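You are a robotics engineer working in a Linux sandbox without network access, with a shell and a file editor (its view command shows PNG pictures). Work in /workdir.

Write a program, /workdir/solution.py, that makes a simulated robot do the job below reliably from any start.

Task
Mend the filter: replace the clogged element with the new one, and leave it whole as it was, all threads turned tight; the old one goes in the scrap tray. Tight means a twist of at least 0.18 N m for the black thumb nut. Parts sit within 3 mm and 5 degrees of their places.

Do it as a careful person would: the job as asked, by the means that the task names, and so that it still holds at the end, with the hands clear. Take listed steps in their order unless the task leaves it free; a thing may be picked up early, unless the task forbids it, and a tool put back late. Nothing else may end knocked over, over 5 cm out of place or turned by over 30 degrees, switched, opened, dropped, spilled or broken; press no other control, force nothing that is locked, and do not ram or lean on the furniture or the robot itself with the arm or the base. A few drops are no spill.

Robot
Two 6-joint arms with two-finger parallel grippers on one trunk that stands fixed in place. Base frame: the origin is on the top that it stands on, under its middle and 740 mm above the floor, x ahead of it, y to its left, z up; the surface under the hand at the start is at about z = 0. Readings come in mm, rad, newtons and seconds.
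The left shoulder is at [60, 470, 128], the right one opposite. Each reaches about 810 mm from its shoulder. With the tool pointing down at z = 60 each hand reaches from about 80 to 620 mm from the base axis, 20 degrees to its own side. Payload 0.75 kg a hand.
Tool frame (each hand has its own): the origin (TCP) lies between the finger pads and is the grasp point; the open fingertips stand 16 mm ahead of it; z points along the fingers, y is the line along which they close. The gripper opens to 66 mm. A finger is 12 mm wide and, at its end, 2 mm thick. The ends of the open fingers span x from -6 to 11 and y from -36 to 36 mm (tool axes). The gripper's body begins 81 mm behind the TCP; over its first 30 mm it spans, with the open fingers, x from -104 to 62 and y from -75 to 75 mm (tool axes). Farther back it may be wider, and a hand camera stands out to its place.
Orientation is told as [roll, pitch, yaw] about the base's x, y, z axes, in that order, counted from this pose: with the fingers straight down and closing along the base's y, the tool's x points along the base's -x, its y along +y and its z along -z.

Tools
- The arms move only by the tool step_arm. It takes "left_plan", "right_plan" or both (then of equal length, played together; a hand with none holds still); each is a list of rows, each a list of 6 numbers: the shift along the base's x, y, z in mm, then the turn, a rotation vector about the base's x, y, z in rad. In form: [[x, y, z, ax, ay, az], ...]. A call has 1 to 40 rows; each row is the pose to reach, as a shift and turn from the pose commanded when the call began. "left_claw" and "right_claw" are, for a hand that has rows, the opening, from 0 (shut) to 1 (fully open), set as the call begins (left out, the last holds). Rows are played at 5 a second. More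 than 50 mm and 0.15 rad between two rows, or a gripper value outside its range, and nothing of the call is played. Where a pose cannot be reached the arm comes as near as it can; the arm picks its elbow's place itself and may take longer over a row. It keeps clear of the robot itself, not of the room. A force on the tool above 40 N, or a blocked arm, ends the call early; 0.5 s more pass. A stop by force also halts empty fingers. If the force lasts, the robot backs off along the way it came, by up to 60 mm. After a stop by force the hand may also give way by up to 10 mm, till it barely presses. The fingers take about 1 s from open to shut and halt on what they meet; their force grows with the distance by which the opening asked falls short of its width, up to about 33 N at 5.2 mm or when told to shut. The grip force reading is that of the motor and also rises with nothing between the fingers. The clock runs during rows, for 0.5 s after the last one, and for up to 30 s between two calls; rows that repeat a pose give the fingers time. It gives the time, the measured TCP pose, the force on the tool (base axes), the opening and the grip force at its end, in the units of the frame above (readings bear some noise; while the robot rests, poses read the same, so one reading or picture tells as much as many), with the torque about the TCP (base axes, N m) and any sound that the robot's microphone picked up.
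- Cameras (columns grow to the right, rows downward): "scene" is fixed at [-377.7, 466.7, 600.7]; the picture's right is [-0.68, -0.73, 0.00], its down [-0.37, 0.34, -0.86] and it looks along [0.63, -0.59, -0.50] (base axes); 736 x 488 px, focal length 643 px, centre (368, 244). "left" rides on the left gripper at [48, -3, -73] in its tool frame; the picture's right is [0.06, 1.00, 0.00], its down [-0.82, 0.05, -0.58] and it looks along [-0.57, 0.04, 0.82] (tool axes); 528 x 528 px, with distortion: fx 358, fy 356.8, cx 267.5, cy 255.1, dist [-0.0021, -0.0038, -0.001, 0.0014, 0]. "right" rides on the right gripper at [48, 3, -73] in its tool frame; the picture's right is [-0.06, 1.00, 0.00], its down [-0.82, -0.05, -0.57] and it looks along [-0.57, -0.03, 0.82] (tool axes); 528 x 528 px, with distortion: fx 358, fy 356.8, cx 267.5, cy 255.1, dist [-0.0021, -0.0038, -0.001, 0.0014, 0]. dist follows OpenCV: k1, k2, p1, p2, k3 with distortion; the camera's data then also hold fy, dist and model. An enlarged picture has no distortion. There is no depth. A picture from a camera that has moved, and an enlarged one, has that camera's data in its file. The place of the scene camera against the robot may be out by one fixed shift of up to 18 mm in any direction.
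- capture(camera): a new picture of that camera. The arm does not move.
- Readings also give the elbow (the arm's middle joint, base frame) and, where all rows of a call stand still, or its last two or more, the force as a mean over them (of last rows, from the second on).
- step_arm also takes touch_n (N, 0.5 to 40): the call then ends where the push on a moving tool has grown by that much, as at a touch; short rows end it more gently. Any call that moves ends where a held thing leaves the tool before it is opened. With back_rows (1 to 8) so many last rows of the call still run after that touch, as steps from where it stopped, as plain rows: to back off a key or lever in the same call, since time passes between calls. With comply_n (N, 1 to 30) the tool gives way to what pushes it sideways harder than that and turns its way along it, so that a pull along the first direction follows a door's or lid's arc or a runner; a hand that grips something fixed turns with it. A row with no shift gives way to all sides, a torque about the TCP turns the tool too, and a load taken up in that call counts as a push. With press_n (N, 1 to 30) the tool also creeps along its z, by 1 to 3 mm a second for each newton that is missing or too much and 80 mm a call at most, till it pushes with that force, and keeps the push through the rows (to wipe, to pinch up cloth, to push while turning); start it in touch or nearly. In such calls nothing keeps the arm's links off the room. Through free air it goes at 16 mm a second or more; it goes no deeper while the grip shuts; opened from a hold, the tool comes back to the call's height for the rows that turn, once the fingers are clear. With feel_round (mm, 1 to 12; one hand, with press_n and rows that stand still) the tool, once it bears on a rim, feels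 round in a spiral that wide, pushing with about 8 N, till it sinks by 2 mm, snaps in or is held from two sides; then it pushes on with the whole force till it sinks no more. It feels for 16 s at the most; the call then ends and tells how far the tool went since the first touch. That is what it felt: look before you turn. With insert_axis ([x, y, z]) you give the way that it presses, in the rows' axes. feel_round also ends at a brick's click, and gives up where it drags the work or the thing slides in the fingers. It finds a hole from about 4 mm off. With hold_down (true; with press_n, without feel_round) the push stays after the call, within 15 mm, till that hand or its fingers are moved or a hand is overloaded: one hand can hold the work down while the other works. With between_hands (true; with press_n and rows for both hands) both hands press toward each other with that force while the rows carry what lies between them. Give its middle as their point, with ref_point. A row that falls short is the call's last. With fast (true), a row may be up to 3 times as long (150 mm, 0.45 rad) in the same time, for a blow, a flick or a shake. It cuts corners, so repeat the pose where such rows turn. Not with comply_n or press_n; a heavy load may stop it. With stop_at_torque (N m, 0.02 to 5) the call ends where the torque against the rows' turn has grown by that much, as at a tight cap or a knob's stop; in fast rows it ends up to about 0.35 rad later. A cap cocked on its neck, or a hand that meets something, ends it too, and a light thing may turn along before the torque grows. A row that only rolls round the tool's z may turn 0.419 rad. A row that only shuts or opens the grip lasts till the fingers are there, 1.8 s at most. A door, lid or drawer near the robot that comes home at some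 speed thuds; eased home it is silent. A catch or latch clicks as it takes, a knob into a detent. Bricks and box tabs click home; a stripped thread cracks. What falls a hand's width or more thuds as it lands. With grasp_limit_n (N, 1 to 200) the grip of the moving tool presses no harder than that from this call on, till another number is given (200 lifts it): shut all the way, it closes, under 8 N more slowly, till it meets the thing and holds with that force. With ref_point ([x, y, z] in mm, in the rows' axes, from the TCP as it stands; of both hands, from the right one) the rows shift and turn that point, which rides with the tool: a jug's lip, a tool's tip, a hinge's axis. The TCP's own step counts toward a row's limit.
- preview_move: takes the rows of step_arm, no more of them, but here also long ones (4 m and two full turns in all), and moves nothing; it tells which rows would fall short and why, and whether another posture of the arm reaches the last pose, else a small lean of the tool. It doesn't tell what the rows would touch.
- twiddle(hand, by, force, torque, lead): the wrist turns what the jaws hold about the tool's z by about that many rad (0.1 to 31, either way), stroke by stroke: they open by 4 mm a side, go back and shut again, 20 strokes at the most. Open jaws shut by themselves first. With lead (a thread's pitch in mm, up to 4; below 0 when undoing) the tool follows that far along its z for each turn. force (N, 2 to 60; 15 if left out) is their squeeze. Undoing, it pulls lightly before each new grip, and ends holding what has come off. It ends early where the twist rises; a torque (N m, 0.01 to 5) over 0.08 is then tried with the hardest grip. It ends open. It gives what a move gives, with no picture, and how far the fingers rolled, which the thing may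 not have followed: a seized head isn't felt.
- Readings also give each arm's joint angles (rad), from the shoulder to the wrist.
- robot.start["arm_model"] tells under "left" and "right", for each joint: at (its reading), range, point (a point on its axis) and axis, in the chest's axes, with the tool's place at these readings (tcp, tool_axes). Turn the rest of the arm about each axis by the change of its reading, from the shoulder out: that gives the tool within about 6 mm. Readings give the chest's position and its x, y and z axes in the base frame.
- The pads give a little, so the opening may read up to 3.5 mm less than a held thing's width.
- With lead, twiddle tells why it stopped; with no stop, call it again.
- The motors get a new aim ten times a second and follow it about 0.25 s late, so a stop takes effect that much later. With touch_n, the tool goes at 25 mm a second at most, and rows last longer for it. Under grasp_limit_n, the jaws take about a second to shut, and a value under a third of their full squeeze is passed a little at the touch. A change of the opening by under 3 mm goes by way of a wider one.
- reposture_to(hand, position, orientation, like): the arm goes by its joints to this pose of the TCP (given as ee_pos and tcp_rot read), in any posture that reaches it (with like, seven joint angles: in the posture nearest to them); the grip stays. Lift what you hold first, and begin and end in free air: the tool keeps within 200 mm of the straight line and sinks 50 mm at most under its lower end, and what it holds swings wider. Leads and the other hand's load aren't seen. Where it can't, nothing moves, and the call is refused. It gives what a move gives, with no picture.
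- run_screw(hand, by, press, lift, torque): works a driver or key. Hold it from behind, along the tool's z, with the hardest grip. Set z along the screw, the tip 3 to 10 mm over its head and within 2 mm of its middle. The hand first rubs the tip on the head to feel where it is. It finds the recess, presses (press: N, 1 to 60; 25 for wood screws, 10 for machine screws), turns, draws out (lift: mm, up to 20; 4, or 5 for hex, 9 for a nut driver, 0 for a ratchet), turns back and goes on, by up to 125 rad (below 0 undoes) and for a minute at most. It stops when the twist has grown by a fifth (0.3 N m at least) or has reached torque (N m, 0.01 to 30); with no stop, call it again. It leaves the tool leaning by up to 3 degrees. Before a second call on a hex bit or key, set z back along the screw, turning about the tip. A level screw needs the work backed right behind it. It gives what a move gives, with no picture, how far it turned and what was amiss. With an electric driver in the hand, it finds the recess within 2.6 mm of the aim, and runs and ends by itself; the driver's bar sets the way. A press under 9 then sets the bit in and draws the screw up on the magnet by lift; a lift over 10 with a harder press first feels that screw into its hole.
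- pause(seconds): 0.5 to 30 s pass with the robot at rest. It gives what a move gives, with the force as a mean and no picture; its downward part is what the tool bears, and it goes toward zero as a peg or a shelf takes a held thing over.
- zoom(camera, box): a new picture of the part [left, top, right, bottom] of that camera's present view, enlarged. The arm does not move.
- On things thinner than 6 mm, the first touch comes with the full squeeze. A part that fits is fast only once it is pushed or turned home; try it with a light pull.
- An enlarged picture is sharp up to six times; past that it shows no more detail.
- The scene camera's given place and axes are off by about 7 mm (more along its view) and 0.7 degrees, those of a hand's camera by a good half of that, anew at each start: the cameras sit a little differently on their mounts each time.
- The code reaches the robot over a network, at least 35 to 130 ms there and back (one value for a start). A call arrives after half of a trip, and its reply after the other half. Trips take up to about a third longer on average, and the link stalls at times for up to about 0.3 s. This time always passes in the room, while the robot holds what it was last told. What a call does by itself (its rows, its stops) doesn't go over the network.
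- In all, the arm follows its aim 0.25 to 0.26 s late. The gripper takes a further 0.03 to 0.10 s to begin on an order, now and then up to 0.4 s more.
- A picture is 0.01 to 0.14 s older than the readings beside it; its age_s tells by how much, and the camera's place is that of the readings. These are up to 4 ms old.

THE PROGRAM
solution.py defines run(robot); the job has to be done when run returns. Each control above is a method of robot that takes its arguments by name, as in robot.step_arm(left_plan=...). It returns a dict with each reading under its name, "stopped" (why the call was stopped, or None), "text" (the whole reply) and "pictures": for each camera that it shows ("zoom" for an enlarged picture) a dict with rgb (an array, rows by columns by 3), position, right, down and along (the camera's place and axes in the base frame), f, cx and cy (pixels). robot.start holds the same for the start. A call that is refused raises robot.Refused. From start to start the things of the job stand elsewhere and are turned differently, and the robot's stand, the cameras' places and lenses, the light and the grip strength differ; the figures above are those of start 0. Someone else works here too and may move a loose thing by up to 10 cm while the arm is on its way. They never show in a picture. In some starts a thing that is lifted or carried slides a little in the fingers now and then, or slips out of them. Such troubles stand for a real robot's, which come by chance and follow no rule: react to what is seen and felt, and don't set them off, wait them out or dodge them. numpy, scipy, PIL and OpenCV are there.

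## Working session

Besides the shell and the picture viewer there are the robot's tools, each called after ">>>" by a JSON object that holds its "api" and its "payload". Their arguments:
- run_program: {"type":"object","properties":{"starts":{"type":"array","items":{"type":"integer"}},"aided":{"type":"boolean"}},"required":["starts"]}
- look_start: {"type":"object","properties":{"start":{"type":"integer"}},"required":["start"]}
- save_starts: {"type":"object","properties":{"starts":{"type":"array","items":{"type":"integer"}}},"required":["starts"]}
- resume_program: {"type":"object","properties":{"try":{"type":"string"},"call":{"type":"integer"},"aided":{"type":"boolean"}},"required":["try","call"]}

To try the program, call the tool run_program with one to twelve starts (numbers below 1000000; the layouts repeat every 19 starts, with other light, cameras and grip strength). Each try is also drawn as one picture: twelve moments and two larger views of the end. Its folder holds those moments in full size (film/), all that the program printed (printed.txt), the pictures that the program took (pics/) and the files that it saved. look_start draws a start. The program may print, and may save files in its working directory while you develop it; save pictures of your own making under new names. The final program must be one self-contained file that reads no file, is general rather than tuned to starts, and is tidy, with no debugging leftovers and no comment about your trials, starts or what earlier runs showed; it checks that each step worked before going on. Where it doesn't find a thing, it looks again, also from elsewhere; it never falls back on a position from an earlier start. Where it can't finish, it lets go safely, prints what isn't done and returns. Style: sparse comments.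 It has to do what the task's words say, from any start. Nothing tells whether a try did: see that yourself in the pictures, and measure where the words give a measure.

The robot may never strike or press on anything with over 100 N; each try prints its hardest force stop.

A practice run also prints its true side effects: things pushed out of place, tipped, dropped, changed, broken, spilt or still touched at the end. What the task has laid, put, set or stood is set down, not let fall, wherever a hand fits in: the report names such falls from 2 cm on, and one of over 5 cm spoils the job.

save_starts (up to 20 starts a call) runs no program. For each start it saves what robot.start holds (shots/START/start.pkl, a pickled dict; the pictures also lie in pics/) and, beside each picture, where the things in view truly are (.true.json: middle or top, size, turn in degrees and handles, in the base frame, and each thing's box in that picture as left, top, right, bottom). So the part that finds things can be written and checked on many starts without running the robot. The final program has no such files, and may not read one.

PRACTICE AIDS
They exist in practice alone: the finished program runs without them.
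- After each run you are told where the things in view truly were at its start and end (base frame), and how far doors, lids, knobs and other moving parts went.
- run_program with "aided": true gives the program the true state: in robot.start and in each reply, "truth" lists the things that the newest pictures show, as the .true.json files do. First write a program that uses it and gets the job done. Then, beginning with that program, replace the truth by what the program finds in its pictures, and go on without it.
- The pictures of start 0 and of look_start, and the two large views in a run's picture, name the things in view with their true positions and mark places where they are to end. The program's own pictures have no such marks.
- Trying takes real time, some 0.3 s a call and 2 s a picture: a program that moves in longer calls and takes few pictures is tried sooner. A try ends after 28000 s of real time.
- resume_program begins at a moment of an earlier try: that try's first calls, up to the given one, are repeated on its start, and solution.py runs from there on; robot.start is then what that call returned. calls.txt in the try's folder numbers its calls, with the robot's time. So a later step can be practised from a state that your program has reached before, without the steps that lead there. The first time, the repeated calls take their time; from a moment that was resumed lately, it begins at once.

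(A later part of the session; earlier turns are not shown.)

```bash
cd /workdir; cat src/b_arm.py; cat dev/hooks.py; cat dev/mk.sh; cat dev/m1.py
```

```text
class Rig:
    """The robot and its latest readings."""

    def __init__(self, robot):
        self.robot, self.state = robot, robot.start

    def step(self, **arguments):
        self.state = self.robot.step_arm(**arguments)
        return self.state["stopped"]

    def picture(self, camera, box=None):
        if box is None:
            return self.robot.capture(camera=camera)["pictures"][camera]
        return self.robot.zoom(camera=camera, box=box)["pictures"]["zoom"]


class Arm:
    """One arm. Poses are true ones: the readings, corrected by joint offsets that its camera has measured.

    The aim is what the joints were last told; the play tells where each stands in its dead band, from -1 to 1.
    """

    def __init__(self, rig, side):
        self.rig, self.side = rig, side
        model = rig.robot.start["arm_model"][side]
        self.used = [j for j, axis in enumerate(model["axis"]) if np.any(axis)]
        chest = np.array(rig.state["chest position"])
        self.axes = unit(np.array(model["axis"])[self.used])
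        self.pivots = np.array(model["point"])[self.used] + chest
        self.zero, self.limits = np.array(model["at"])[self.used], np.array(model["range"])[self.used]
        self.tcp = np.array(model["tcp"]) + chest
        self.tool = Rotation.from_matrix(np.array(model["tool_axes"]).T).as_matrix()
        self.offsets, self.play = np.zeros(6), np.zeros(6)
        self.aim = self.eye = self.load = self.load_top = self.load_axis = None

    def read(self, name):
        return np.array(self.rig.state[f"{self.side}_{name}"], float)

    def chain(self, q):
        """The tool's position, rotation and Jacobian at the given joint angles."""
        rotation, shift, axes, pivots = np.eye(3), np.zeros(3), [], []
        for axis, pivot, own in zip(self.axes, self.pivots, turn(self.axes * (q - self.zero)[:, None])):
            axes.append(rotation @ axis)
            pivots.append(rotation @ pivot + shift)
            shift = shift + rotation @ (pivot - own @ pivot)
            rotation = rotation @ own
        tcp = rotation @ self.tcp + shift
        return tcp, rotation @ self.tool, np.vstack([np.cross(axes, tcp - np.array(pivots)).T, np.transpose(axes)])

    def solve(self, position, rotation, q):
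        """Joint angles for a pose, from q on; None where there are none."""
        scale = np.array([1, 1, 1, 200, 200, 200])
        for _ in range(40):
            p, r, jac = self.chain(q)
            error = np.r_[position - p, turn_of(rotation @ r.T)] * scale
            if norm(error) < 0.02:
                return q
            jac = jac * scale[:, None]
            step = np.linalg.solve(jac.T @ jac + 20 * np.eye(6), jac.T @ error)
            q = q + step * min(1.0, 0.4 / abs(step).max())
        return None

    def posture(self, position, rotation):
        """Joint angles for a pose that lies well within reach and keeps the elbow off the side wall, else None."""
        q = self.solve(position, rotation, self.zero)
        if q is None:
            return None
        q[5] = (q[5] + np.pi) % (2 * np.pi) - np.pi
        shoulder, upper = turn(self.axes[:2] * (q - self.zero)[:2, None])
        outward = (shoulder @ upper @ (self.pivots[2] - self.pivots[1]))[1] * np.sign(self.pivots[0, 1])
        room = np.minimum(q - self.offsets - self.limits[:, 0], self.limits[:, 1] - q + self.offsets)
        return q if outward < 55 and np.all(room > [0.1, 0.05, 0.45, 0.1, 0.05, 0.2]) else None

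    def within_reach(self, position, rotation):
        """The position, drawn toward the middle of the arm's reach as far as need be."""
        for _ in range(30):
            if self.posture(position, rotation) is not None:
                return position
            spoke = position - self.pivots[1]
            position = position + 8 * unit(350 * unit(flat(spoke)) - flat(spoke) - 0.3 * UP * spoke[2])
        raise Trouble(f"a pose is out of the {self.side} arm's reach")

    def bearing(self, position):
        return np.arctan2(*(position - self.pivots[0])[1::-1])

    def joints(self):
        """The joint readings are coarse; the tool's read pose refines them."""
        q = self.read("joint angles")[self.used]
        p, r, jac = self.chain(q)
        rotation = Rotation.from_euler("xyz", self.read("tcp_rot")).as_matrix() @ DOWN
        weight = 1 / np.array([0.12] * 3 + [0.002] * 3)
        error, jac = np.r_[self.read("ee_pos") - p, turn_of(rotation @ r.T)] * weight, jac * weight[:, None]
        return q + np.linalg.solve(jac.T @ jac + np.eye(6) / 0.0007 ** 2, jac.T @ error) + self.offsets

    def pose(self):
        return self.chain(self.joints())[:2]

    def correct(self, shift, rotation, pivot):
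        """Takes note that the hand truly stands so much shifted and turned about the pivot."""
        q = self.joints()
        p, r, _ = self.chain(q)
        true = self.solve(pivot + shift + rotation @ (p - pivot), rotation @ r, q)
        if true is not None:
            self.offsets = self.offsets + true - q

    def lag(self, q):
        """How far each joint sags from its aim, and how far it trails it through friction."""
        reach = norm(flat(self.chain(q)[0] - self.pivots[0]))
        return np.array([[0, -0.039 * reach, -7.5, 0, 0, 0], [2.3, 0.03 * reach, 6.5, 2, 4, 2.5]]) / 1000

    def take_aim(self):
        """Commands a pose outright, so that the aim is known."""
        q = self.joints() - self.offsets
        self.aim, self.play = q + self.lag(q)[0], np.zeros(6)
        p, r, _ = self.chain(self.aim)
        self.rig.state = self.rig.robot.reposture_to(
            hand=self.side, position=p.tolist(), orientation=Rotation.from_matrix(r @ DOWN).as_euler("xyz").tolist(),
            like=self.read("joint angles").tolist())

    def follow(self, path, claw=None, **options):
        """Plays a path of joint angles, with each joint's lag taken up beforehand. Tells why it stopped, if so."""
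        if claw is not None:
            options[f"{self.side}_claw"] = float(np.clip(claw / 66, 0, 1))
        for first in range(0, len(path), 40):
            goals = np.vstack([self.joints(), path[first:first + 40]]) - self.offsets
            play, aims = self.play, []
            sag, band = self.lag(goals[0])
            strain = np.clip(self.aim - goals[0] - sag - band * play, -band - 0.003, band + 0.003)
            for last, goal in zip(goals, goals[1:]):
                play = np.where(abs(goal - last) > 5e-4, np.sign(goal - last), play)
                sag, band = self.lag(goal)
                aims.append(goal + sag + band * play + strain)
            p0, r0, _ = self.chain(self.aim)
            rows = [[*(p - p0), *turn_of(r @ r0.T)] for p, r, _ in map(self.chain, aims)]
            stopped = self.rig.step(**{f"{self.side}_plan": np.round(rows, 5).tolist()}, **options)
            q = self.joints() - self.offsets
            sag, band = self.lag(q)
            self.aim, self.play = aims[-1], np.clip((aims[-1] - q - sag - strain) / band, -1, 1)
            if stopped:
                self.take_aim()
            if self.load and self.read("opening") < self.load.width - 12:
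                raise Slipped(f"the {self.load.name} slipped out of the fingers")
            if stopped:
                return stopped
        return None

    def go(self, position, rotation=None, pace=25.0, **options):
        """Moves along a straight line; pace is the longest row."""
        path = [self.joints()]
        p0, r0, _ = self.chain(path[0])
        rotation = r0 if rotation is None else rotation
        roll = 0.0
        if norm(turn_of(rotation @ r0.T)) > 0.5 and self.posture(position, rotation) is not None:
            roll = self.posture(position, rotation)[5] - path[0][5]
        spin = turn_of(rotation @ turn(-UP * roll) @ r0.T)
        count = int(np.ceil(1.5 * max(norm(position - p0) / pace, (norm(spin) + abs(roll)) / 0.1, 0.1)))
        for t in np.linspace(0, 1, count + 1)[1:]:
            t = t * t * (3 - 2 * t)
            path.append(self.solve(p0 + t * (position - p0), turn(t * spin) @ r0 @ turn(UP * t * roll), path[-1]))
            if path[-1] is None:
                raise Trouble(f"a move leads out of the {self.side} arm's reach")
        return self.follow(path[1:], **options)

    def rise(self, height, **options):
        p, r = self.pose()
        return self.go(p + UP * height, r, **options)

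    def settle(self, position, rotation, tolerance=0.5, height=1.5, point=np.zeros(3), tries=8):
        """Brings a point of the tool (tool axes) to where it lies in the given pose; the wrist does the last bit."""
        if norm(self.pose()[0] - position) > 6 + height or norm(turn_of(rotation @ self.pose()[1].T)) > 0.04:
            self.go(position, rotation, pace=15)
        weight = np.array([1, 1, 0.5, 50, 50, 30])
        for _ in range(tries):
            q = self.joints()
            p, r, jac = self.chain(q)
            jac[:3] += np.cross(jac[3:].T, r @ point).T
            error = np.r_[position + rotation @ point - p - r @ point, turn_of(rotation @ r.T)]
            log('      settle', error[:3], np.degrees(error[3:]))  #D
            near = abs(error[2]) < height and norm(error[3:5]) < 0.02 and norm(error[:2]) < 2.5
            if near and norm(error[:2]) < tolerance:
                return True
            if near and r[2, 2] < -0.97:
                step = np.r_[0, 0, 0, np.linalg.solve(jac[:2, 3:5], error[:2]), 0]
            else:
                if abs(np.linalg.solve(jac, error)[1]) < 0.004:
                    jac[:, 1] = 0
                jac *= weight[:, None]
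                step = np.linalg.solve(jac.T @ jac + 200 * np.eye(6), jac.T @ (error * weight))
            self.follow([q + 0.85 * step] * 2)
        return False

    def roll(self, angle, pace=0.4, **options):
        """Turns the last joint alone, clockwise as seen from behind the tool."""
        t = np.linspace(0, angle, int(np.ceil(abs(angle) / pace)) + 1)
        return self.follow(self.joints() + t[:, None] * np.eye(6)[5], **options)

    def feel_round(self):
        """Presses down and feels round for the hole."""
        self.rig.step(**{f"{self.side}_plan": [[0] * 6] * 5}, press_n=8, feel_round=3, insert_axis=[0, 0, -1])
        self.take_aim()

    def twist(self):
        """The torque against a clockwise roll."""
        return -self.read("moment") @ self.pose()[1][:, 2]

    def claw(self, opening, **options):
        travel = abs(opening - self.read("opening")) if opening else 20
        return self.follow([self.joints()] * int(2 + travel / 15), claw=opening, **options)

    def camera(self, position, rotation):
        """The camera as it stands with the hand in a pose."""
        return self.eye.moved(position, rotation, np.zeros(3))

    def look(self, points=None, margin=4.0):
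        """A picture of the hand's camera, enlarged round the points if any are given."""
        p, r = self.pose()
        camera, box = self.camera(p, r), None
        if points is not None:
            pixels, margin = camera.project(points), margin / camera.pixel_size(points.mean(0))
            low, high = np.maximum(pixels.min(0) - margin, 0), np.minimum(pixels.max(0) + margin, camera.size)
            half = camera.size / 2 * np.clip(((high - low) / camera.size).max(), 1 / 6, 1)
            middle = np.clip((low + high) / 2, half, camera.size - half)
            box = np.r_[middle - half, middle + half].round().astype(int).tolist()
        view = View(self.rig.picture(self.side, box), camera.position, camera.axes, (p, r, float(self.read("opening"))))
        keep('look', view=view.__dict__, side=self.side, load=self.load and self.load.name, truth=self.rig.robot.truth)  #D
        return view

    def measure_mount(self):
        """Finds the camera's true place on the hand."""
        p, r, _ = self.chain(self.joints() - self.offsets)
        given = View(self.rig.picture(self.side)).moved(-p, r.T, p)
        mount, share = find_mount(given, float(self.read("opening")))
        self.eye = given.moved(mount, np.eye(3), np.zeros(3))
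        log('mount', self.side, mount, round(share, 2))  #D
        keep('mount', view=given.__dict__, mount=mount, opening=float(self.read("opening")))  #D
        return share > 0.7
import pickle as _pk, numpy as _np, time as _time
_np.set_printoptions(suppress=True,linewidth=200,precision=2)
LOG=[]; PX=None
LF=open('log.txt','w')
def log(*a):
    print(f'[{PX.n if PX else 0}]',*a,flush=True,file=LF)
    if str(a[0]).startswith(('TROUBLE','DONE','!')): print(f'[{PX.n}]',*a)
def keep(tag,**k): LOG.append((tag,dict(k,n=PX.n)))
NAMES={'thumb nut':'black thumb nut','bowl':'clear filter bowl','clogged element':'clogged element','new element':'element'}
def truth_of(job,part):
    return [('T',t['centre'],t['tilt'],t['yaw']) for t in PX.truth if t['name']==NAMES[part.name] and 'centre' in t]
def brief(job,part): return ' '.join(f'T{_np.array(c).astype(int)} tilt {t} yaw {y}' for _,c,t,y in truth_of(job,part))
def trail(job,arm,tag,point=_np.zeros(3)):
    p,r=arm.pose(); log('  ',tag,p+r@point-job.centre,'tilt',r[:2,2]*57.3,'q5',arm.joints()[5].round(2),'F',arm.read('ft_force'),arm.read('moment'),arm.read('opening'),brief(job,arm.load) if arm.load else '','t',job.rig.state['t'])
class Proxy:
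    def __init__(s,r):
        global PX
        s._r=r; s.start=r.start; s.Refused=r.Refused; s.n=0; s.truth=r.start.get('truth',[]); PX=s
    def __getattr__(s,name):
        def f(**k):
            res=getattr(s._r,name)(**k); s.n+=1
            if 'truth' in res: s.truth=res['truth']
            LOG.append((name,dict(n=s.n,args=k,res={a:b for a,b in res.items() if a!='pictures'})))
            if name not in('capture','zoom'):
                extra=[l for l in res['text'].split('\n') if l and not l.startswith(('left_','right_','chest','t:','left joints','right joints'))]
                if res.get('stopped') or extra: log('>>',name,{a:b for a,b in k.items() if 'plan' not in a},'->',str(res.get('stopped'))[:95],[e for e in extra if not e.startswith(('stopped','stops so','hardest'))])
            return res
        return f
def dump(): _pk.dump(LOG,open('log.pkl','wb'))
def snap(job,tag):
    import copy
    st=dict(job={k:v for k,v in job.__dict__.items() if k not in('rig','table','right','left','nut','bowl','old','new','parts')},table=job.table.state,
      parts=[dict(top=p.top,axis=p.axis,fitted=p.fitted) for p in job.parts],
      arms=[dict({k:v for k,v in a.__dict__.items() if k not in('rig','eye','load')},eye=a.eye and a.eye.__dict__,load=a.load and job.parts.index(a.load)) for a in(job.right,job.left)])
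    LOG.append(('snap',dict(n=PX.n,tag=tag,st=copy.deepcopy(st)))); log('=== stage',tag)
def restore(job,run,n):
    st=[k for t,k in _pk.load(open(f'/workdir/runs/{run}/log.pkl','rb')) if t=='snap' and k['n']==n][-1]['st']
    job.__dict__.update(st['job']); job.table.state=st['table']
    for p,d in zip(job.parts,st['parts']): p.__dict__.update(d)
    for a,d in zip((job.right,job.left),st['arms']):
        e,l=d.pop('eye'),d.pop('load'); a.__dict__.update(d); a.load=None if l is None else job.parts[l]
        a.eye=e and View(e['picture'],e['position'],e['axes'])
    PX.n=n
#!/bin/bash
# builds a development solution.py from the hooks and the given parts
cd /workdir; cat dev/hooks.py "$@" > solution.py
cat >> solution.py <<'EOT'

def run(robot):
    try: main(Proxy(robot))
    finally: dump()
EOT
def main(robot):
    job=Job(robot)
    try:
        job.prepare(); snap(job,'prepared'); job.take_off_nut(); snap(job,'nut off'); job.take_off_bowl(); snap(job,'bowl off'); job.scrap_old(); snap(job,'scrapped')
        job.fit(job.new); snap(job,'new on'); job.fit(job.bowl); snap(job,'bowl on'); job.fit(job.nut); snap(job,'nut on'); job.rest(job.right); log('DONE')
    except Trouble as e:
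        snap(job,'trouble'); robot.capture(camera='scene'); log('TROUBLE',e)
```

```bash
cd /workdir; cat src/c_job.py
```

```text
def hand_points():
    """Points on the underside of the open hand, in tool axes."""
    points = [[x, y, -81] for x in np.linspace(-104, 62, 9) for y in np.linspace(-75, 75, 8)]
    points += [[x, y, -55] for x in (30, 50, 70) for y in (-22, 0, 22)]
    for z, xs, ys in ((16, (-3, 11), (33, 37)), (0, (-6, 16), (33, 43)), (-25, (-10, 22), (33, 52)), (-55, (-15, 30), (33, 70))):
        points += [[x, side * y, z] for x in xs for y in ys for side in (-1, 1)]
    return np.array(points, float)


class Table:
    """Which places of the table were seen to be bare (1), covered (-1) or not at all (0)."""
    STEP = 5.0

    def __init__(self):
        self.cells = level_grid(np.array([250.0, 0, 0]), 450, self.STEP)
        self.state = np.zeros(self.cells.shape[:2], int)

    def note(self, view, anew=False):
        colours = view.colours(self.cells, 1.5)
        bare, seen = measure("pale", colours) < -0.9 * (colours.mean(-1) + 15), view.shows(self.cells)
        self.state[seen & ~bare & ((self.state == 0) | anew)] = -1
        self.state[seen & bare] = 1

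    def distance(self, point):
        return norm(flat(self.cells - point))

    def room(self):
        return ndimage.distance_transform_edt(~ndimage.binary_opening(self.state < 1, np.ones((2, 2)))) * self.STEP

    def relief(self):
        """Whatever covers the table is taken to rise steeply from its edge."""
        return np.clip(1.4 * self.STEP * (ndimage.distance_transform_edt(self.state < 0) - 1), 0, 265)


class Job:
    HAND = hand_points()
    LOOKOUTS = {"right": [(240, -40), (130, -40), (70, -190), (200, -200), (270, -330)],
                "left": [(110, 150), (240, 130), (70, 230), (250, 290), (200, 30)]}
    LOOKOUT_HEIGHT = 285.0
    STROKE = 5.2
    TWIST = 0.36

    def __init__(self, robot):
        self.rig, self.table = Rig(robot), Table()
        self.right, self.left = Arm(self.rig, "right"), Arm(self.rig, "left")
        self.nut, self.bowl = Part("thumb nut", *NUT), Part("bowl", *BOWL)
        self.old, self.new = Part("clogged element", *ELEMENT), Part("new element", *ELEMENT, fitted=False)
        self.parts = [self.nut, self.bowl, self.old, self.new]
        self.centre, self.yaw, self.tray = None, 0.0, None

    # Getting about

    def heights(self, spare=None):
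        """How high things stand on each place of the table, leaving one part out."""
        heights = self.table.relief()
        if spare is not None and not spare.fitted:
            heights[self.table.distance(spare.top) < 45] = 0
        columns = [(np.zeros(3), 45, 70), (np.zeros(3), 20, 200)]
        if self.centre is not None:
            heights[self.table.distance(self.centre) < 110] = 0
            columns += [(self.centre, 66, 45), (self.centre, 5, ROD_TIP)]
        if self.tray is not None:
            heights[self.table.distance(self.tray) < 130] = 0
            columns.append((self.tray, 100, 35))
        columns += [(part.top, part.width / 2 + 3, part.top[2]) for part in self.parts if part.top is not None and part is not spare]
        for place, radius, height in columns:
            heights = np.where(self.table.distance(place) < radius, np.maximum(heights, height), heights)
        return heights

    def clearance(self, position, rotation, heights):
        near = (heights > 0) & (self.table.distance(position) < 190)
        gaps = (position + self.HAND @ rotation.T)[:, None] - (self.table.cells[near] + UP * heights[near][:, None])
        gaps[..., 2] = np.maximum(gaps[..., 2], 0)
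        return norm(gaps).min(initial=100)

    def travel(self, arm, position, rotation, **options):
        """Goes up as far as the things on the way ask for, across, and down."""
        p, r = arm.pose()
        way, cells, stages = flat(position - p), self.table.cells, []
        if norm(way) > 15 or norm(turn_of(rotation @ r.T)) > 0.3:
            along = np.clip(dot(cells - p, way) / max(way @ way, 1), 0, 1)
            aside, heights = norm(flat(cells - p - along[..., None] * way)), self.heights()
            hang = max(16, arm.load.height + arm.load_top[2]) if arm.load else 16
            level = min(max(heights[aside < 45].max(initial=0) + hang + 18, heights[aside < 125].max(initial=0) - 35), 290)
            if p[2] < level - 5:
                stages.append((arm.within_reach(flat(p) + UP * level, r), r))
            if position[2] < level - 5:
                stages.append((arm.within_reach(flat(position) + UP * level, rotation), rotation))
        if any(arm.go(*stage, **options) for stage in stages + [(position, rotation)]):
            raise Trouble(f"the {arm.side} arm was stopped on its way")

    def rest(self, arm):
        side = np.sign(arm.pivots[0, 1])
        self.travel(arm, np.array([260, side * 350, self.LOOKOUT_HEIGHT]), DOWN, claw=66)

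    def lookouts(self, arm):
        for x, y in self.LOOKOUTS[arm.side]:
            self.travel(arm, arm.within_reach(np.array([x, y, self.LOOKOUT_HEIGHT]), DOWN), DOWN)
            yield arm.look()

    # The filter

    def screws(self):
        return self.centre + SCREWS @ turn(UP * self.yaw).T

    def sight_filter(self, arm, mark, slack, swing, least):
        """The filter's shift and turn about the rod's tip as the hand's camera sees it, or None.

        The screws lie in one plane, so the part that stands highest (the mark) is needed to tell the tilt.
        """
        tip, wide = self.centre + UP * ROD_TIP, slack > 5
        top = self.centre + UP * mark.seat if mark else tip
        view = arm.look(np.vstack([self.screws(), top + UP * 15]), 6 + slack * 0.6)
        pairs = match_screws(screw_spots(view, self.centre, 70 + slack), self.screws(), slack, swing)
        keep('view', name='filter', view=view.__dict__, centre=self.centre, pairs=pairs, truth=self.rig.robot.truth)  #D
        if len(pairs) < least:
            log('   screws', len(pairs))  #D
            return None
        sigma = np.array([20, 20, 20, 0.06, 0.06, 0.06 + swing]) if wide else np.array([0.7, 0.7, 0.7, 0.003, 0.003, 0.004])
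        scale = 0.06 + 0.2 * view.pixel_size(self.centre)
        shift, rotation, _ = line_up(view.position, pairs, tip, sigma, scale)
        if mark:
            seen = view.moved(-rotation.T @ shift, rotation.T, tip)
            fits = locate(seen, mark, top, 2 if not wide else 16 if len(pairs) < 4 else 5, 0.3)
            found, share = fits[0] if fits else (top, 0)
            log('   mark', mark.name, found - top, round(share, 2))  #D
            if share < 0.5:
                return None
            pairs.append((top, tip + shift + rotation @ (found - tip)))
        shift, rotation, misfit = line_up(view.position, pairs, tip, sigma, scale)
        log('   filter', len(pairs), shift, np.degrees(turn_of(rotation)), round(misfit, 2))  #D
        return (shift, rotation) if misfit < 1.5 and rotation[2, 2] > 0.98 else None

    def find_filter(self):
        """Finds the filter by its nut and its screws; its upright axis and its foot correct the arm's tilt and height."""
        arm = self.right
        for view in self.lookouts(arm):
            for place, score in best_places(view, self.nut.figure[:1], flat(view.position) + [60, 0, self.nut.seat], 170, 2.5)[:2]:
                log('nut?', place, round(score, 2))  #D
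                if score < 0.6 or arm.posture(flat(place) + UP * 210, DOWN) is None:
                    continue
                self.centre, self.yaw = flat(place), 0.0
                arm.go(self.centre + UP * 210, DOWN)
                sight = self.sight_filter(arm, self.nut, 35, np.pi / 2, 3)
                if sight:
                    (shift, rotation), p = sight, arm.pose()[0]
                    level = onto(rotation[:, 2], UP)
                    foot = p + level @ (self.centre + UP * ROD_TIP + shift - rotation[:, 2] * ROD_TIP - p)
                    arm.correct(-UP * foot[2], level, p)
                    self.centre, self.yaw = flat(foot), turn_of(level @ rotation)[2]
                    for part in (self.nut, self.bowl, self.old):
                        part.top, part.axis = self.centre + UP * part.seat, UP
                    log('filter at', self.centre, np.degrees(self.yaw))  #D
                    return
                self.centre = None
        raise Trouble("the filter was not found")

    def take_bearings(self, arm, mark=None, wide=False):
        """Corrects the arm's pose by the filter."""
        sight = self.sight_filter(arm, mark, *((40, 0.2) if wide else (4, 0.03)), 2)
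        if sight:
            shift, rotation = sight
            arm.correct(-rotation.T @ shift, rotation.T, self.centre + UP * ROD_TIP)
        return bool(sight)

    def viewpoint(self, arm, rotation, height):
        """The nearest place at a height from which the hand's camera has all the screws in its picture."""
        for back in range(0, 200, 8):
            place = self.centre + UP * height + back * unit(flat(rotation[:, 0]))
            pixels = arm.camera(place, rotation).project(self.screws())
            if pixels[:, 1].min() > (15 if arm.offsets.any() else 60):
                break
        return arm.within_reach(place, rotation)

    def square_up(self, arm, mark, rotation):
        """Takes the arm's bearings with an empty hand, from another place where the first look fails."""
        for height in (60, 85, 45):
            self.travel(arm, self.viewpoint(arm, rotation, mark.seat + height), rotation, claw=66)
            if self.take_bearings(arm, mark, wide=True):
                return True
        return False

    # Loose parts

    def spy(self, view, part, near, half):
        """Looks for a part that stands on the table."""
        for top, share in locate(view, part, flat(near) + UP * part.height, half, 2):
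            log('   spy', part.name, top, round(share, 2), brief(self, part))  #D
            if share > 0.65 and norm(flat(top - self.centre)) > 50 and (self.tray is None or part is self.old or norm(flat(top - self.tray)) > 60):
                part.top, part.axis, part.fitted = top, UP, False
                return True
        return False

    def seek(self, arm, part):
        if part.top is not None:
            rotation = pointing_down(arm.bearing(part.top) / 2)
            self.travel(arm, arm.within_reach(flat(part.top) + UP * 210 - 10 * rotation[:, 0], rotation), rotation, claw=66)
            if self.spy(arm.look(), part, part.top, 120):
                return
        for view in self.lookouts(arm):
            if self.spy(view, part, view.position + [90, 0, 0], 240):
                return
        raise Trouble(f"the {part.name} was not found")

    def extent(self, part, top, axis):
        ring = heading(np.arange(8) * np.pi / 4) @ onto(UP, axis).T * part.width * 0.55
        return np.vstack([top + ring, top - axis * part.height + ring])

    def pinpoint(self, arm, part, slack):
        view = arm.look(self.extent(part, part.top, part.axis), slack + 4)
        keep('view', name='pinpoint', view=view.__dict__, part=part.name, top=part.top, truth=self.rig.robot.truth)  #D
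        if not part.fitted:
            return self.spy(view, part, part.top, slack)
        top, _, share = refine(view, part.edges, part.top, UP, [1.5, 1.5, 1, 0.01, 0.01, 0.01])
        log('   pinpoint', part.name, top - self.centre, round(share, 2), brief(self, part))  #D
        part.top = top if share > 0.5 else part.top
        return share > 0.5

    def grip_position(self, part, rotation):
        return part.top - part.grip_depth * part.axis - rotation[:, 0] * (0 if part is self.nut else 3)

    def best_rotation(self, arm, places, spare=None):
        """The hand's rotation that reaches all the places and keeps clear of things at the first."""
        heights, bearing, best = self.heights(spare), arm.bearing(places[0]), (-np.inf, None)
        for lean in (0, 0.1, 0.2, -0.2, 0.3, 0.4, -0.4, 0.5, 0.6):
            for yaw in bearing + (np.arange(-8, 9) * np.pi / 12 if lean == 0 else np.array([-0.3, 0, 0.3])):
                rotation = pointing_down(yaw, lean)
                score = min(self.clearance(places[0], rotation, heights), 25) - 30 * abs(lean) - 2 * abs(yaw - (self.yaw if arm is self.right else bearing))
                if score > best[0] and all(arm.posture(place, rotation) is not None for place in places):
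                    best = score, rotation
        if best[1] is None:
            raise Trouble(f"a place is out of the {arm.side} arm's reach")
        return best[1]

    def pick(self, arm, part, rotation=None):
        for _ in range(4):
            if not part.fitted:
                self.seek(arm, part)
                grip = part.top - UP * part.grip_depth
                rotation = self.best_rotation(arm, [grip, grip + UP * 60], part)
            hover = UP * (part.grip_depth + 32)
            self.travel(arm, self.grip_position(part, rotation) + hover, rotation, claw=66)
            if not self.pinpoint(arm, part, 20):
                part.fitted = False
                continue
            arm.settle(self.grip_position(part, rotation) + hover, rotation, 1.2, 6)
            if not arm.go(self.grip_position(part, rotation) + UP * 2, rotation, pace=10, touch_n=20) and self.pinpoint(arm, part, 8):
                arm.settle(self.grip_position(part, rotation), rotation, 0.8)
                if self.grasp(arm, part):
                    return
            arm.claw(66)
            arm.rise(hover[2])
        raise Trouble(f"the {part.name} could not be gripped")

    def grasp(self, arm, part):
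        arm.claw(0)
        log('grasp', part.name, arm.read("opening"))  #D
        if abs(arm.read("opening") - part.width + 1) > 4:
            return False
        p, r = arm.pose()
        arm.load, arm.load_top, arm.load_axis = part, (part.top - p) @ r * [1, 0, 1], part.axis @ r
        return True

    def lift(self, arm):
        """Lifts the gripped part straight off the rod or the table."""
        part = arm.load
        height = ROD_TIP + 14 - (part.top[2] - part.height) if part.fitted else 25
        on_rod, part.fitted, part.top = part.fitted, False, None
        p, r = arm.pose()
        if arm.go(p + UP * height, r, pace=8 if on_rod else 12):
            raise Trouble(f"the {part.name} is stuck")

    def measure_load(self, arm):
        """Measures how the held part sits in the fingers."""
        part, (p, r) = arm.load, arm.pose()
        top, axis = p + r @ arm.load_top, r @ arm.load_axis
        view = arm.look(self.extent(part, top, axis), 8)
        keep('view', name='load', view=view.__dict__, part=part.name, top=top, axis=axis, truth=self.rig.robot.truth)  #D
        top, axis, share = refine(view, part.edges, top, axis, [3, 3, 3, 0.05, 0.05, 0.05])
        log('   load', part.name, (top - p) @ r, np.degrees(axis @ r)[:2], round(share, 2), 'world', top - axis * part.height / 2, brief(self, part))  #D
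        if share > 0.55:
            arm.load_top, arm.load_axis = (top - p) @ r, axis @ r
        return share > 0.55

    def pose_for(self, arm, foot, rotation):
        """The hand's pose, near the rotation, that holds the part upright with its foot at the place."""
        rotation = onto(rotation @ arm.load_axis, UP) @ rotation
        return foot + UP * arm.load.height - rotation @ arm.load_top, rotation

    def release(self, arm):
        part, (p, r) = arm.load, arm.pose()
        part.top, part.axis, arm.load = p + r @ arm.load_top, UP, None
        arm.claw(min(66, part.width + 16))
        arm.rise(part.grip_depth + 32, pace=15)

    def set_down(self, arm, foot, rotation):
        self.travel(arm, *self.pose_for(arm, foot + UP * 35, rotation))
        self.measure_load(arm)
        arm.go(*self.pose_for(arm, foot + UP * 10, rotation), pace=10)
        touched = arm.go(*self.pose_for(arm, foot - UP * 14, rotation), pace=2.5, touch_n=8)
        log('   down', touched, arm.pose()[0] - self.pose_for(arm, foot, rotation)[0])  #D
        self.release(arm)

    def free_spot(self, arm, part):
        """A bare place near the filter where the hand has room to set the part down and to take it again."""
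        room, heights, cells = self.table.room(), self.heights(), self.table.cells
        room = np.minimum(room, ndimage.distance_transform_edt(heights == 0) * Table.STEP) - part.width / 2
        merit = np.minimum(room, 55) - 0.08 * self.table.distance(self.centre) - 0.15 * abs(self.table.distance(arm.pivots[0]) - 380)
        merit[(self.table.distance(self.centre) < 125) | (self.table.distance(arm.pivots[0]) < 220) | (cells[..., 0] < 90) | (room < 15)] = -np.inf
        for _ in range(12):
            index = np.unravel_index(merit.argmax(), merit.shape)
            spot, grip = cells[index], cells[index] + UP * (part.height - part.grip_depth)
            if merit[index] == -np.inf:
                break
            if arm.posture(spot + UP * 200, DOWN) is not None:
                rotation = self.best_rotation(arm, [grip])
                log('   spot', spot, room[index], self.clearance(grip, rotation, heights))  #D
                if self.clearance(grip, rotation, heights) > 12:
                    return spot, rotation
            merit[self.table.distance(spot) < 30] = -np.inf
        raise Trouble(f"there is no room to set the {part.name} down")

    def park(self, arm):
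        self.set_down(arm, *self.free_spot(arm, arm.load))

    # The tray

    def spy_tray(self, view, arm):
        cells = self.table.cells + UP * 28
        colours, seen = view.colours(cells, 1.0), view.shows(cells)
        if arm.load:
            p, r = arm.pose()
            hull = cv2.convexHull(view.project(self.extent(arm.load, p + r @ arm.load_top, r @ arm.load_axis)).astype(np.float32))
            seen &= np.array([cv2.pointPolygonTest(hull, pixel, True) < -4 for pixel in view.project(cells).reshape(-1, 2).tolist()]).reshape(seen.shape)
        vote = seen * np.where(measure("orange", colours) > 0.6 * (colours.mean(-1) + 15), 1, -1).astype(np.float32)
        grid, scores = level_grid(np.zeros(3), 110, Table.STEP), []
        for angle in np.arange(12) * np.pi / 12:
            inside = np.all(abs(grid @ turn(UP * angle))[..., :2] < [65, 80], -1)
            scores.append(cv2.filter2D(vote, -1, (inside / inside.sum()).astype(np.float32)))
        score = np.max(scores, 0)
        keep('view', name='tray', view=view.__dict__, truth=self.rig.robot.truth)  #D
        log('   tray', cells[score > score.max() - 0.01].mean(0), score.max().round(2), [t.get('top') for t in self.rig.robot.truth if 'tray' in t['name']])  #D
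        if score.max() > 0.35:
            self.tray = flat(cells[score > score.max() - 0.01].mean(0))
        return score.max() > 0.35

    def find_tray(self, arm):
        if not any(self.spy_tray(view, arm) for view in self.lookouts(arm)):
            raise Trouble("the scrap tray was not found")

    def scrap(self, arm, rotation):
        for _ in range(4):
            place = self.tray
            self.travel(arm, *self.pose_for(arm, place + UP * 125, rotation))
            if not self.spy_tray(arm.look(), arm):
                self.find_tray(arm)
            elif norm(self.tray - place) < 25:
                return self.set_down(arm, self.tray + UP * 4, rotation)
        raise Trouble("the scrap tray does not stay in its place")

    # On the rod

    def line_up_load(self, arm, mouth, roll=None):
        """Holds the load's hole, so far above its foot, just over the rod's tip. Gives the foot's place at the touch."""
        rotation, foot = pointing_down(self.yaw), self.centre + UP * (ROD_TIP - mouth)
        self.travel(arm, *self.pose_for(arm, self.centre + UP * (ROD_TIP + 20), rotation))
        self.take_bearings(arm)
        self.measure_load(arm)
        if roll is not None:
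            arm.roll(roll - arm.joints()[5])
            rotation = arm.pose()[1]
        hole = arm.load_top - arm.load_axis * (arm.load.height - mouth)
        if mouth:
            arm.settle(*self.pose_for(arm, self.centre + UP * (ROD_TIP + 12), rotation), 2, 6, hole)
        arm.go(*self.pose_for(arm, foot + UP * 7, rotation), pace=8)
        arm.settle(*self.pose_for(arm, foot + UP * 6, rotation), 0.4, 2.5, hole)
        trail(self, arm, 'aimed', hole)  #D
        return foot, rotation

    def foot_height(self, arm):
        p, r = arm.pose()
        return (p + r @ arm.load_top)[2] - arm.load.height

    def put_on(self, arm):
        """Slides the held part down the rod onto its seat."""
        part = arm.load
        seat = self.centre + UP * (part.seat - part.height)
        for _ in range(3):
            foot, rotation = self.line_up_load(arm, part.height - 3 if part is self.bowl else 0)
            for _ in range(3):
                arm.go(*self.pose_for(arm, seat - UP * 6, rotation), pace=3, touch_n=12)
                trail(self, arm, f'pushed {self.foot_height(arm) - seat[2]:.1f}')  #D
                if self.foot_height(arm) < seat[2] + 3.5:
                    self.release(arm)
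                    part.fitted, part.top = True, self.centre + UP * part.seat
                    return
                arm.feel_round()
                trail(self, arm, f'felt {self.foot_height(arm) - seat[2]:.1f}')  #D
            arm.rise(ROD_TIP + 14 - self.foot_height(arm), pace=8)
        raise Trouble(f"the {part.name} does not go onto the rod")

    def held_by_thread(self, arm, start):
        arm.rise(4, pace=2.5)
        trail(self, arm, 'pulled')  #D
        return arm.pose()[0][2] < start + 3

    def start_thread(self, arm):
        for _ in range(5):
            foot, rotation = self.line_up_load(arm, 0, -self.STROKE / 2)
            arm.go(*self.pose_for(arm, foot - UP * 6, rotation), pace=2, touch_n=10)
            trail(self, arm, f'touched {self.foot_height(arm):.1f}')  #D
            arm.rise(-1)
            arm.roll(self.STROKE, stop_at_torque=0.2)
            trail(self, arm, 'turned')  #D
            if self.held_by_thread(arm, arm.pose()[0][2]):
                arm.take_aim()
                self.nut.fitted, self.nut.top = True, self.centre + UP * (ROD_TIP + self.nut.height - 2)
                return
            arm.rise(15)
        raise Trouble("the nut does not take the thread")

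    def regrip_nut(self, arm, roll):
        arm.load = None
        arm.claw(46)
        arm.roll(roll - arm.joints()[5])
        rotation = arm.pose()[1]
        rotation = onto(rotation[:, 2], -UP) @ rotation
        arm.settle(self.grip_position(self.nut, rotation), rotation, 0.9, 1.8)
        if not self.grasp(arm, self.nut):
            raise Trouble("the nut could not be gripped")
        trail(self, arm, 'gripped')  #D

    def undo_nut(self, arm):
        nut, rotation, loose = self.nut, pointing_down(self.yaw), ROD_TIP + self.nut.height - 1
        if not self.square_up(arm, nut, rotation):
            raise Trouble("the nut was not seen on the filter")
        arm.settle(nut.top + UP * 25, rotation, 1.5, 6)
        arm.go(nut.top + UP * 2, rotation, pace=10)
        for _ in range(14):
            self.regrip_nut(arm, self.STROKE / 2)
            nut.top = self.centre + UP * min(nut.top[2] + PITCH * self.STROKE / (2 * np.pi), loose)
            nearly_off, start = nut.top[2] > loose - 1.3, arm.pose()[0][2]
            if nearly_off:
                arm.rise(1)
            arm.roll(-self.STROKE)
            trail(self, arm, 'turned')  #D
            if nearly_off and not self.held_by_thread(arm, start + 0.8):
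                return
        raise Trouble("the nut does not come off")

    def tighten_nut(self, arm):
        nut = self.nut
        for _ in range(14):
            self.regrip_nut(arm, -self.STROKE / 2)
            stopped = arm.roll(self.STROKE, pace=0.2, stop_at_torque=0.12)
            trail(self, arm, 'turned')  #D
            while stopped and arm.joints()[5] < self.STROKE / 2:
                arm.roll(0.08)
                log('   twist', arm.twist().round(2), arm.joints()[5].round(2))  #D
                if arm.twist() > self.TWIST:
                    arm.load_top = (nut.top - arm.pose()[0]) @ arm.pose()[1]
                    self.release(arm)
                    return
            nut.top = self.centre + UP * max(nut.top[2] - PITCH * self.STROKE / (2 * np.pi), nut.seat)
        raise Trouble("the nut does not get tight")

    # The steps

    def prepare(self):
        for arm in (self.left, self.right):
            arm.take_aim()
            self.rest(arm)
            if not arm.measure_mount():
                arm.go(arm.pose()[0] - [40, 0, 0])
                arm.measure_mount()
        self.find_filter()
        for view in self.lookouts(self.right):
            self.table.note(view)
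            if self.new.top is None:
                self.spy(view, self.new, view.position + [90, 0, 0], 240)

    def take_off_nut(self):
        self.undo_nut(self.right)
        self.lift(self.right)
        self.park(self.right)

    def take_off_bowl(self):
        self.pick(self.right, self.bowl, pointing_down(self.yaw))
        self.lift(self.right)
        self.park(self.right)

    def scrap_old(self):
        arm = self.left
        self.rest(self.right)
        self.find_tray(arm)
        rotation = self.best_rotation(arm, [self.centre + UP * 97, self.centre + UP * 205, self.tray + UP * 180], self.old)
        if not self.square_up(arm, self.old, rotation):
            raise Trouble("the clogged element was not seen on the filter")
        self.find_tray(arm)
        self.pick(arm, self.old, rotation)
        self.lift(arm)
        self.scrap(arm, rotation)
        self.rest(arm)

    def fit(self, part):
        self.pick(self.right, part)
        self.lift(self.right)
        if part is self.nut:
            self.start_thread(self.right)
            self.tighten_nut(self.right)
        else:
            self.put_on(self.right)
        self.square_up(self.right, part, pointing_down(self.yaw))
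        self.pinpoint(self.right, part, 4)
```

```bash
cd /workdir; for f in dev/ds.py dev/ana2.py dev/sh.py dev/lg.sh dev/r1.py dev/slides.py; do echo "== $f"; cat $f; done; ls runs | tr '\n' ' '; du -sh runs; df -h . | tail -1
```

```text
== dev/ds.py
# data set of looks with the truth
import sys,glob; sys.argv=sys.argv[:1]
exec(open('/workdir/dev/sh.py').read().split("if __name__")[0])
TN={'thumb nut':'black thumb nut','bowl':'clear filter bowl','clogged element':'clogged element','new element':'element'}
def looks(pats):
    for d in sorted(sum((glob.glob(f'/workdir/runs/{p}*') for p in pats),[])):
        r=d.split('/')[-1]; L=load(r); sn=[k for t,k in L if t=='snap']
        c=sn[0]['st']['job']['centre']
        for t,k in L:
            if t=='look': yield r,c,k,{x['name']:x for x in k['truth'] if 'centre' in x}
== dev/ana2.py
import pickle,sys,time,numpy as np
from PIL import Image
np.set_printoptions(suppress=True,linewidth=200,precision=2)
def log(*a): print(*a)
def keep(*a,**k): pass
exec(open('/workdir/src/a_vision.py').read())
def load(run): return pickle.load(open(f'/workdir/runs/{run}/log.pkl','rb'))
def named(run): return {k['name']:k for t,k in load(run) if t=='view' and 'name' in k}
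def oldview(k):
    d=k['view']; return View(d['picture'],d['position']+UP*2,d['axes'],(k['pose'][0]+UP*2,k['pose'][1],float(k['opening'])))
def circle(c,r,n=60):
    return c+r*heading(np.linspace(0,2*np.pi,n,endpoint=False))
def overlay(v,ptsets,box=None,size=520,gamma=.7,dot=16):
    if box is None:
        P=v.project(np.vstack(ptsets)); m=(P.min(0)+P.max(0))/2; h=(P.max(0)-P.min(0)).max()/2+12
    else: m,h=np.array(box[:2]),box[2]
    s=size/(2*h); M=np.array([[s,0,-s*(m[0]-h-.5)-.5],[0,s,-s*(m[1]-h-.5)-.5]])
    im=cv2.warpAffine((255*(v.picture['rgb']/255.)**gamma).astype(np.uint8),M,(size,size),flags=cv2.INTER_CUBIC)
    for k,p in enumerate(ptsets):
        for u in np.clip((v.project(p)-m+h)*s-.5,-9999,9999): cv2.circle(im,(int(u[0]*16),int(u[1]*16)),dot,[(255,0,0),(255,255,0),(0,255,255),(255,0,255),(0,255,0)][k%5],-1,cv2.LINE_AA,4)
    return im
def label(im,t): cv2.putText(im,t,(4,16),0,.5,(0,0,0),3,cv2.LINE_AA); cv2.putText(im,t,(4,16),0,.5,(255,255,255),1,cv2.LINE_AA); return im
def save(ims,cols,out='/workdir/pics/m.png'):
    ims=list(ims)
    while len(ims)%cols: ims.append(ims[0]*0)
    Image.fromarray(np.vstack([np.hstack(ims[i:i+cols]) for i in range(0,len(ims),cols)])).save(out)
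def showfit(v,part,top,axis,size=520,text=''):
    P,Nn,G,w=trace(v,part.edges,top,axis,1.5)
    M=np.vstack([outline(v.position,top,axis,*e[:4],18)[0] for e in part.edges])
    return label(overlay(v,[M,P+Nn*G[:,None]],size=size,dot=14),text)
== dev/sh.py
exec(open('/workdir/dev/ana2.py').read())
def V(k): d=k['view']; return View(d['picture'],d['position'],d['axes'],d['hand'])
def views(run,name=None): return [k for t,k in load(run) if t=='view' and (name is None or k['name']==name)]
PARTS={'thumb nut':Part('thumb nut',*NUT),'bowl':Part('bowl',*BOWL),'new element':Part('new element',*ELEMENT),'clogged element':Part('clogged element',*ELEMENT)}
def plain(k,size=400): return label(cv2.resize((255*(k['view']['picture']['rgb']/255.)**.7).astype(np.uint8),(size,size),interpolation=cv2.INTER_AREA),f"{k['n']} {k['name']} {k.get('part','')}")
if __name__=='__main__':
    ks=[k for k in views(sys.argv[1]) if len(sys.argv)<3 or k['name'] in sys.argv[2:] or str(k['n']) in sys.argv[2:]]
    save([plain(k,380) for k in ks],min(4,len(ks)))
== dev/lg.sh
#!/bin/bash
# lg.sh run from to
awk -v a=${2:-0} -v b=${3:-9999} '{n=substr($1,2)+0; if(n>=a&&n<=b) print}' /workdir/runs/$1/log.txt | grep -v "settle\|grasp " | sed 's/stopped in row/stop/; s/(right hand): //; s/(left hand): //; s/the force on the tool changed by as much as was asked.*got//; s/the force on the tool changed by as.*/touch/; s/  */ /g' | cut -c1-170
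== dev/r1.py
def setup(robot,run,n,start=0):
    job=Job.__new__(Job); robot.start.setdefault('arm_model',_pk.load(open(f'/workdir/shots/{start%19}/start.pkl','rb'))['arm_model']); job.__init__(robot); restore(job,run,n); return job
def peek(job,arm,tag,point=np.zeros(3)):
    job.rig.robot.zoom(camera=arm.side,box=[220,200,320,300]); trail(job,arm,tag,point)
== dev/slides.py
import pickle,sys,glob,numpy as np
np.set_printoptions(suppress=True,linewidth=200,precision=0)
for d in sorted(sum((glob.glob(f'/workdir/runs/{p}*') for p in sys.argv[1:]),[])):
    prev={}
    for t,k in pickle.load(open(d+'/log.pkl','rb')):
        if t not in('step_arm','reposture_to'): continue
        s=k['res']
        for side in('left','right'):
            p=np.array(s[side+'_ee_pos']); held=s[side+'_gripper_force']>15
            c=[(np.linalg.norm(np.array(x['centre'])-p),x) for x in s.get('truth',[]) if 'centre' in x and abs(x['size'][0]-s[side+'_opening'])<4]
            if side in prev and held:
                c=[(0,x) for x in s.get('truth',[]) if x['name']==prev[side][0]]
            if not held or not c: prev.pop(side,None); continue
            x=min(c,key=lambda a:a[0])[1]; off=np.array(x['centre'])-p
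            if side in prev and (abs(off[2]-prev[side][1][2])>4 or abs(x['tilt']-prev[side][3])>4):
                print(d[14:],k['n'],x['name'][:12],'d',off-prev[side][1],'tilt',prev[side][3],x['tilt'],'from',prev[side][2],'to',p,'rows',len(k['args'].get(side+'_plan',[])),'op',s[side+'_opening'],str(s['stopped'])[:30], [l for l in s['text'].split('\n') if 'sound' in l or 'heard' in l])
            prev[side]=(x['name'],off,p,x['tilt'])
002_start0 003_start0 003_start3 003_start6 004_start0 005_start0 006_start0 006_start16 006_start3 006_start6 007_start0 008_start0 009_start0 010_start0 011_start0 012_start0 013_start0 014_start0 015_start0 015_start109 015_start21 015_start43 015_start66 015_start87 016_start0 017_start0 018_start0 019_start0 020_start0 020_start1 020_start2 020_start3 021_start10 021_start3 021_start4 021_start5 021_start6 021_start7 021_start8 021_start9 022_start0 022_start3 022_start7 022_start8 023_start0 023_start10 023_start4 023_start7 023_start8 024_start11 024_start12 024_start13 024_start14 024_start15 024_start16 024_start17 024_start18 024_start3 024_start5 024_start8 024_start9 2.2G	runs
/dev/vda        252G  3.6G   78G   5% /
```

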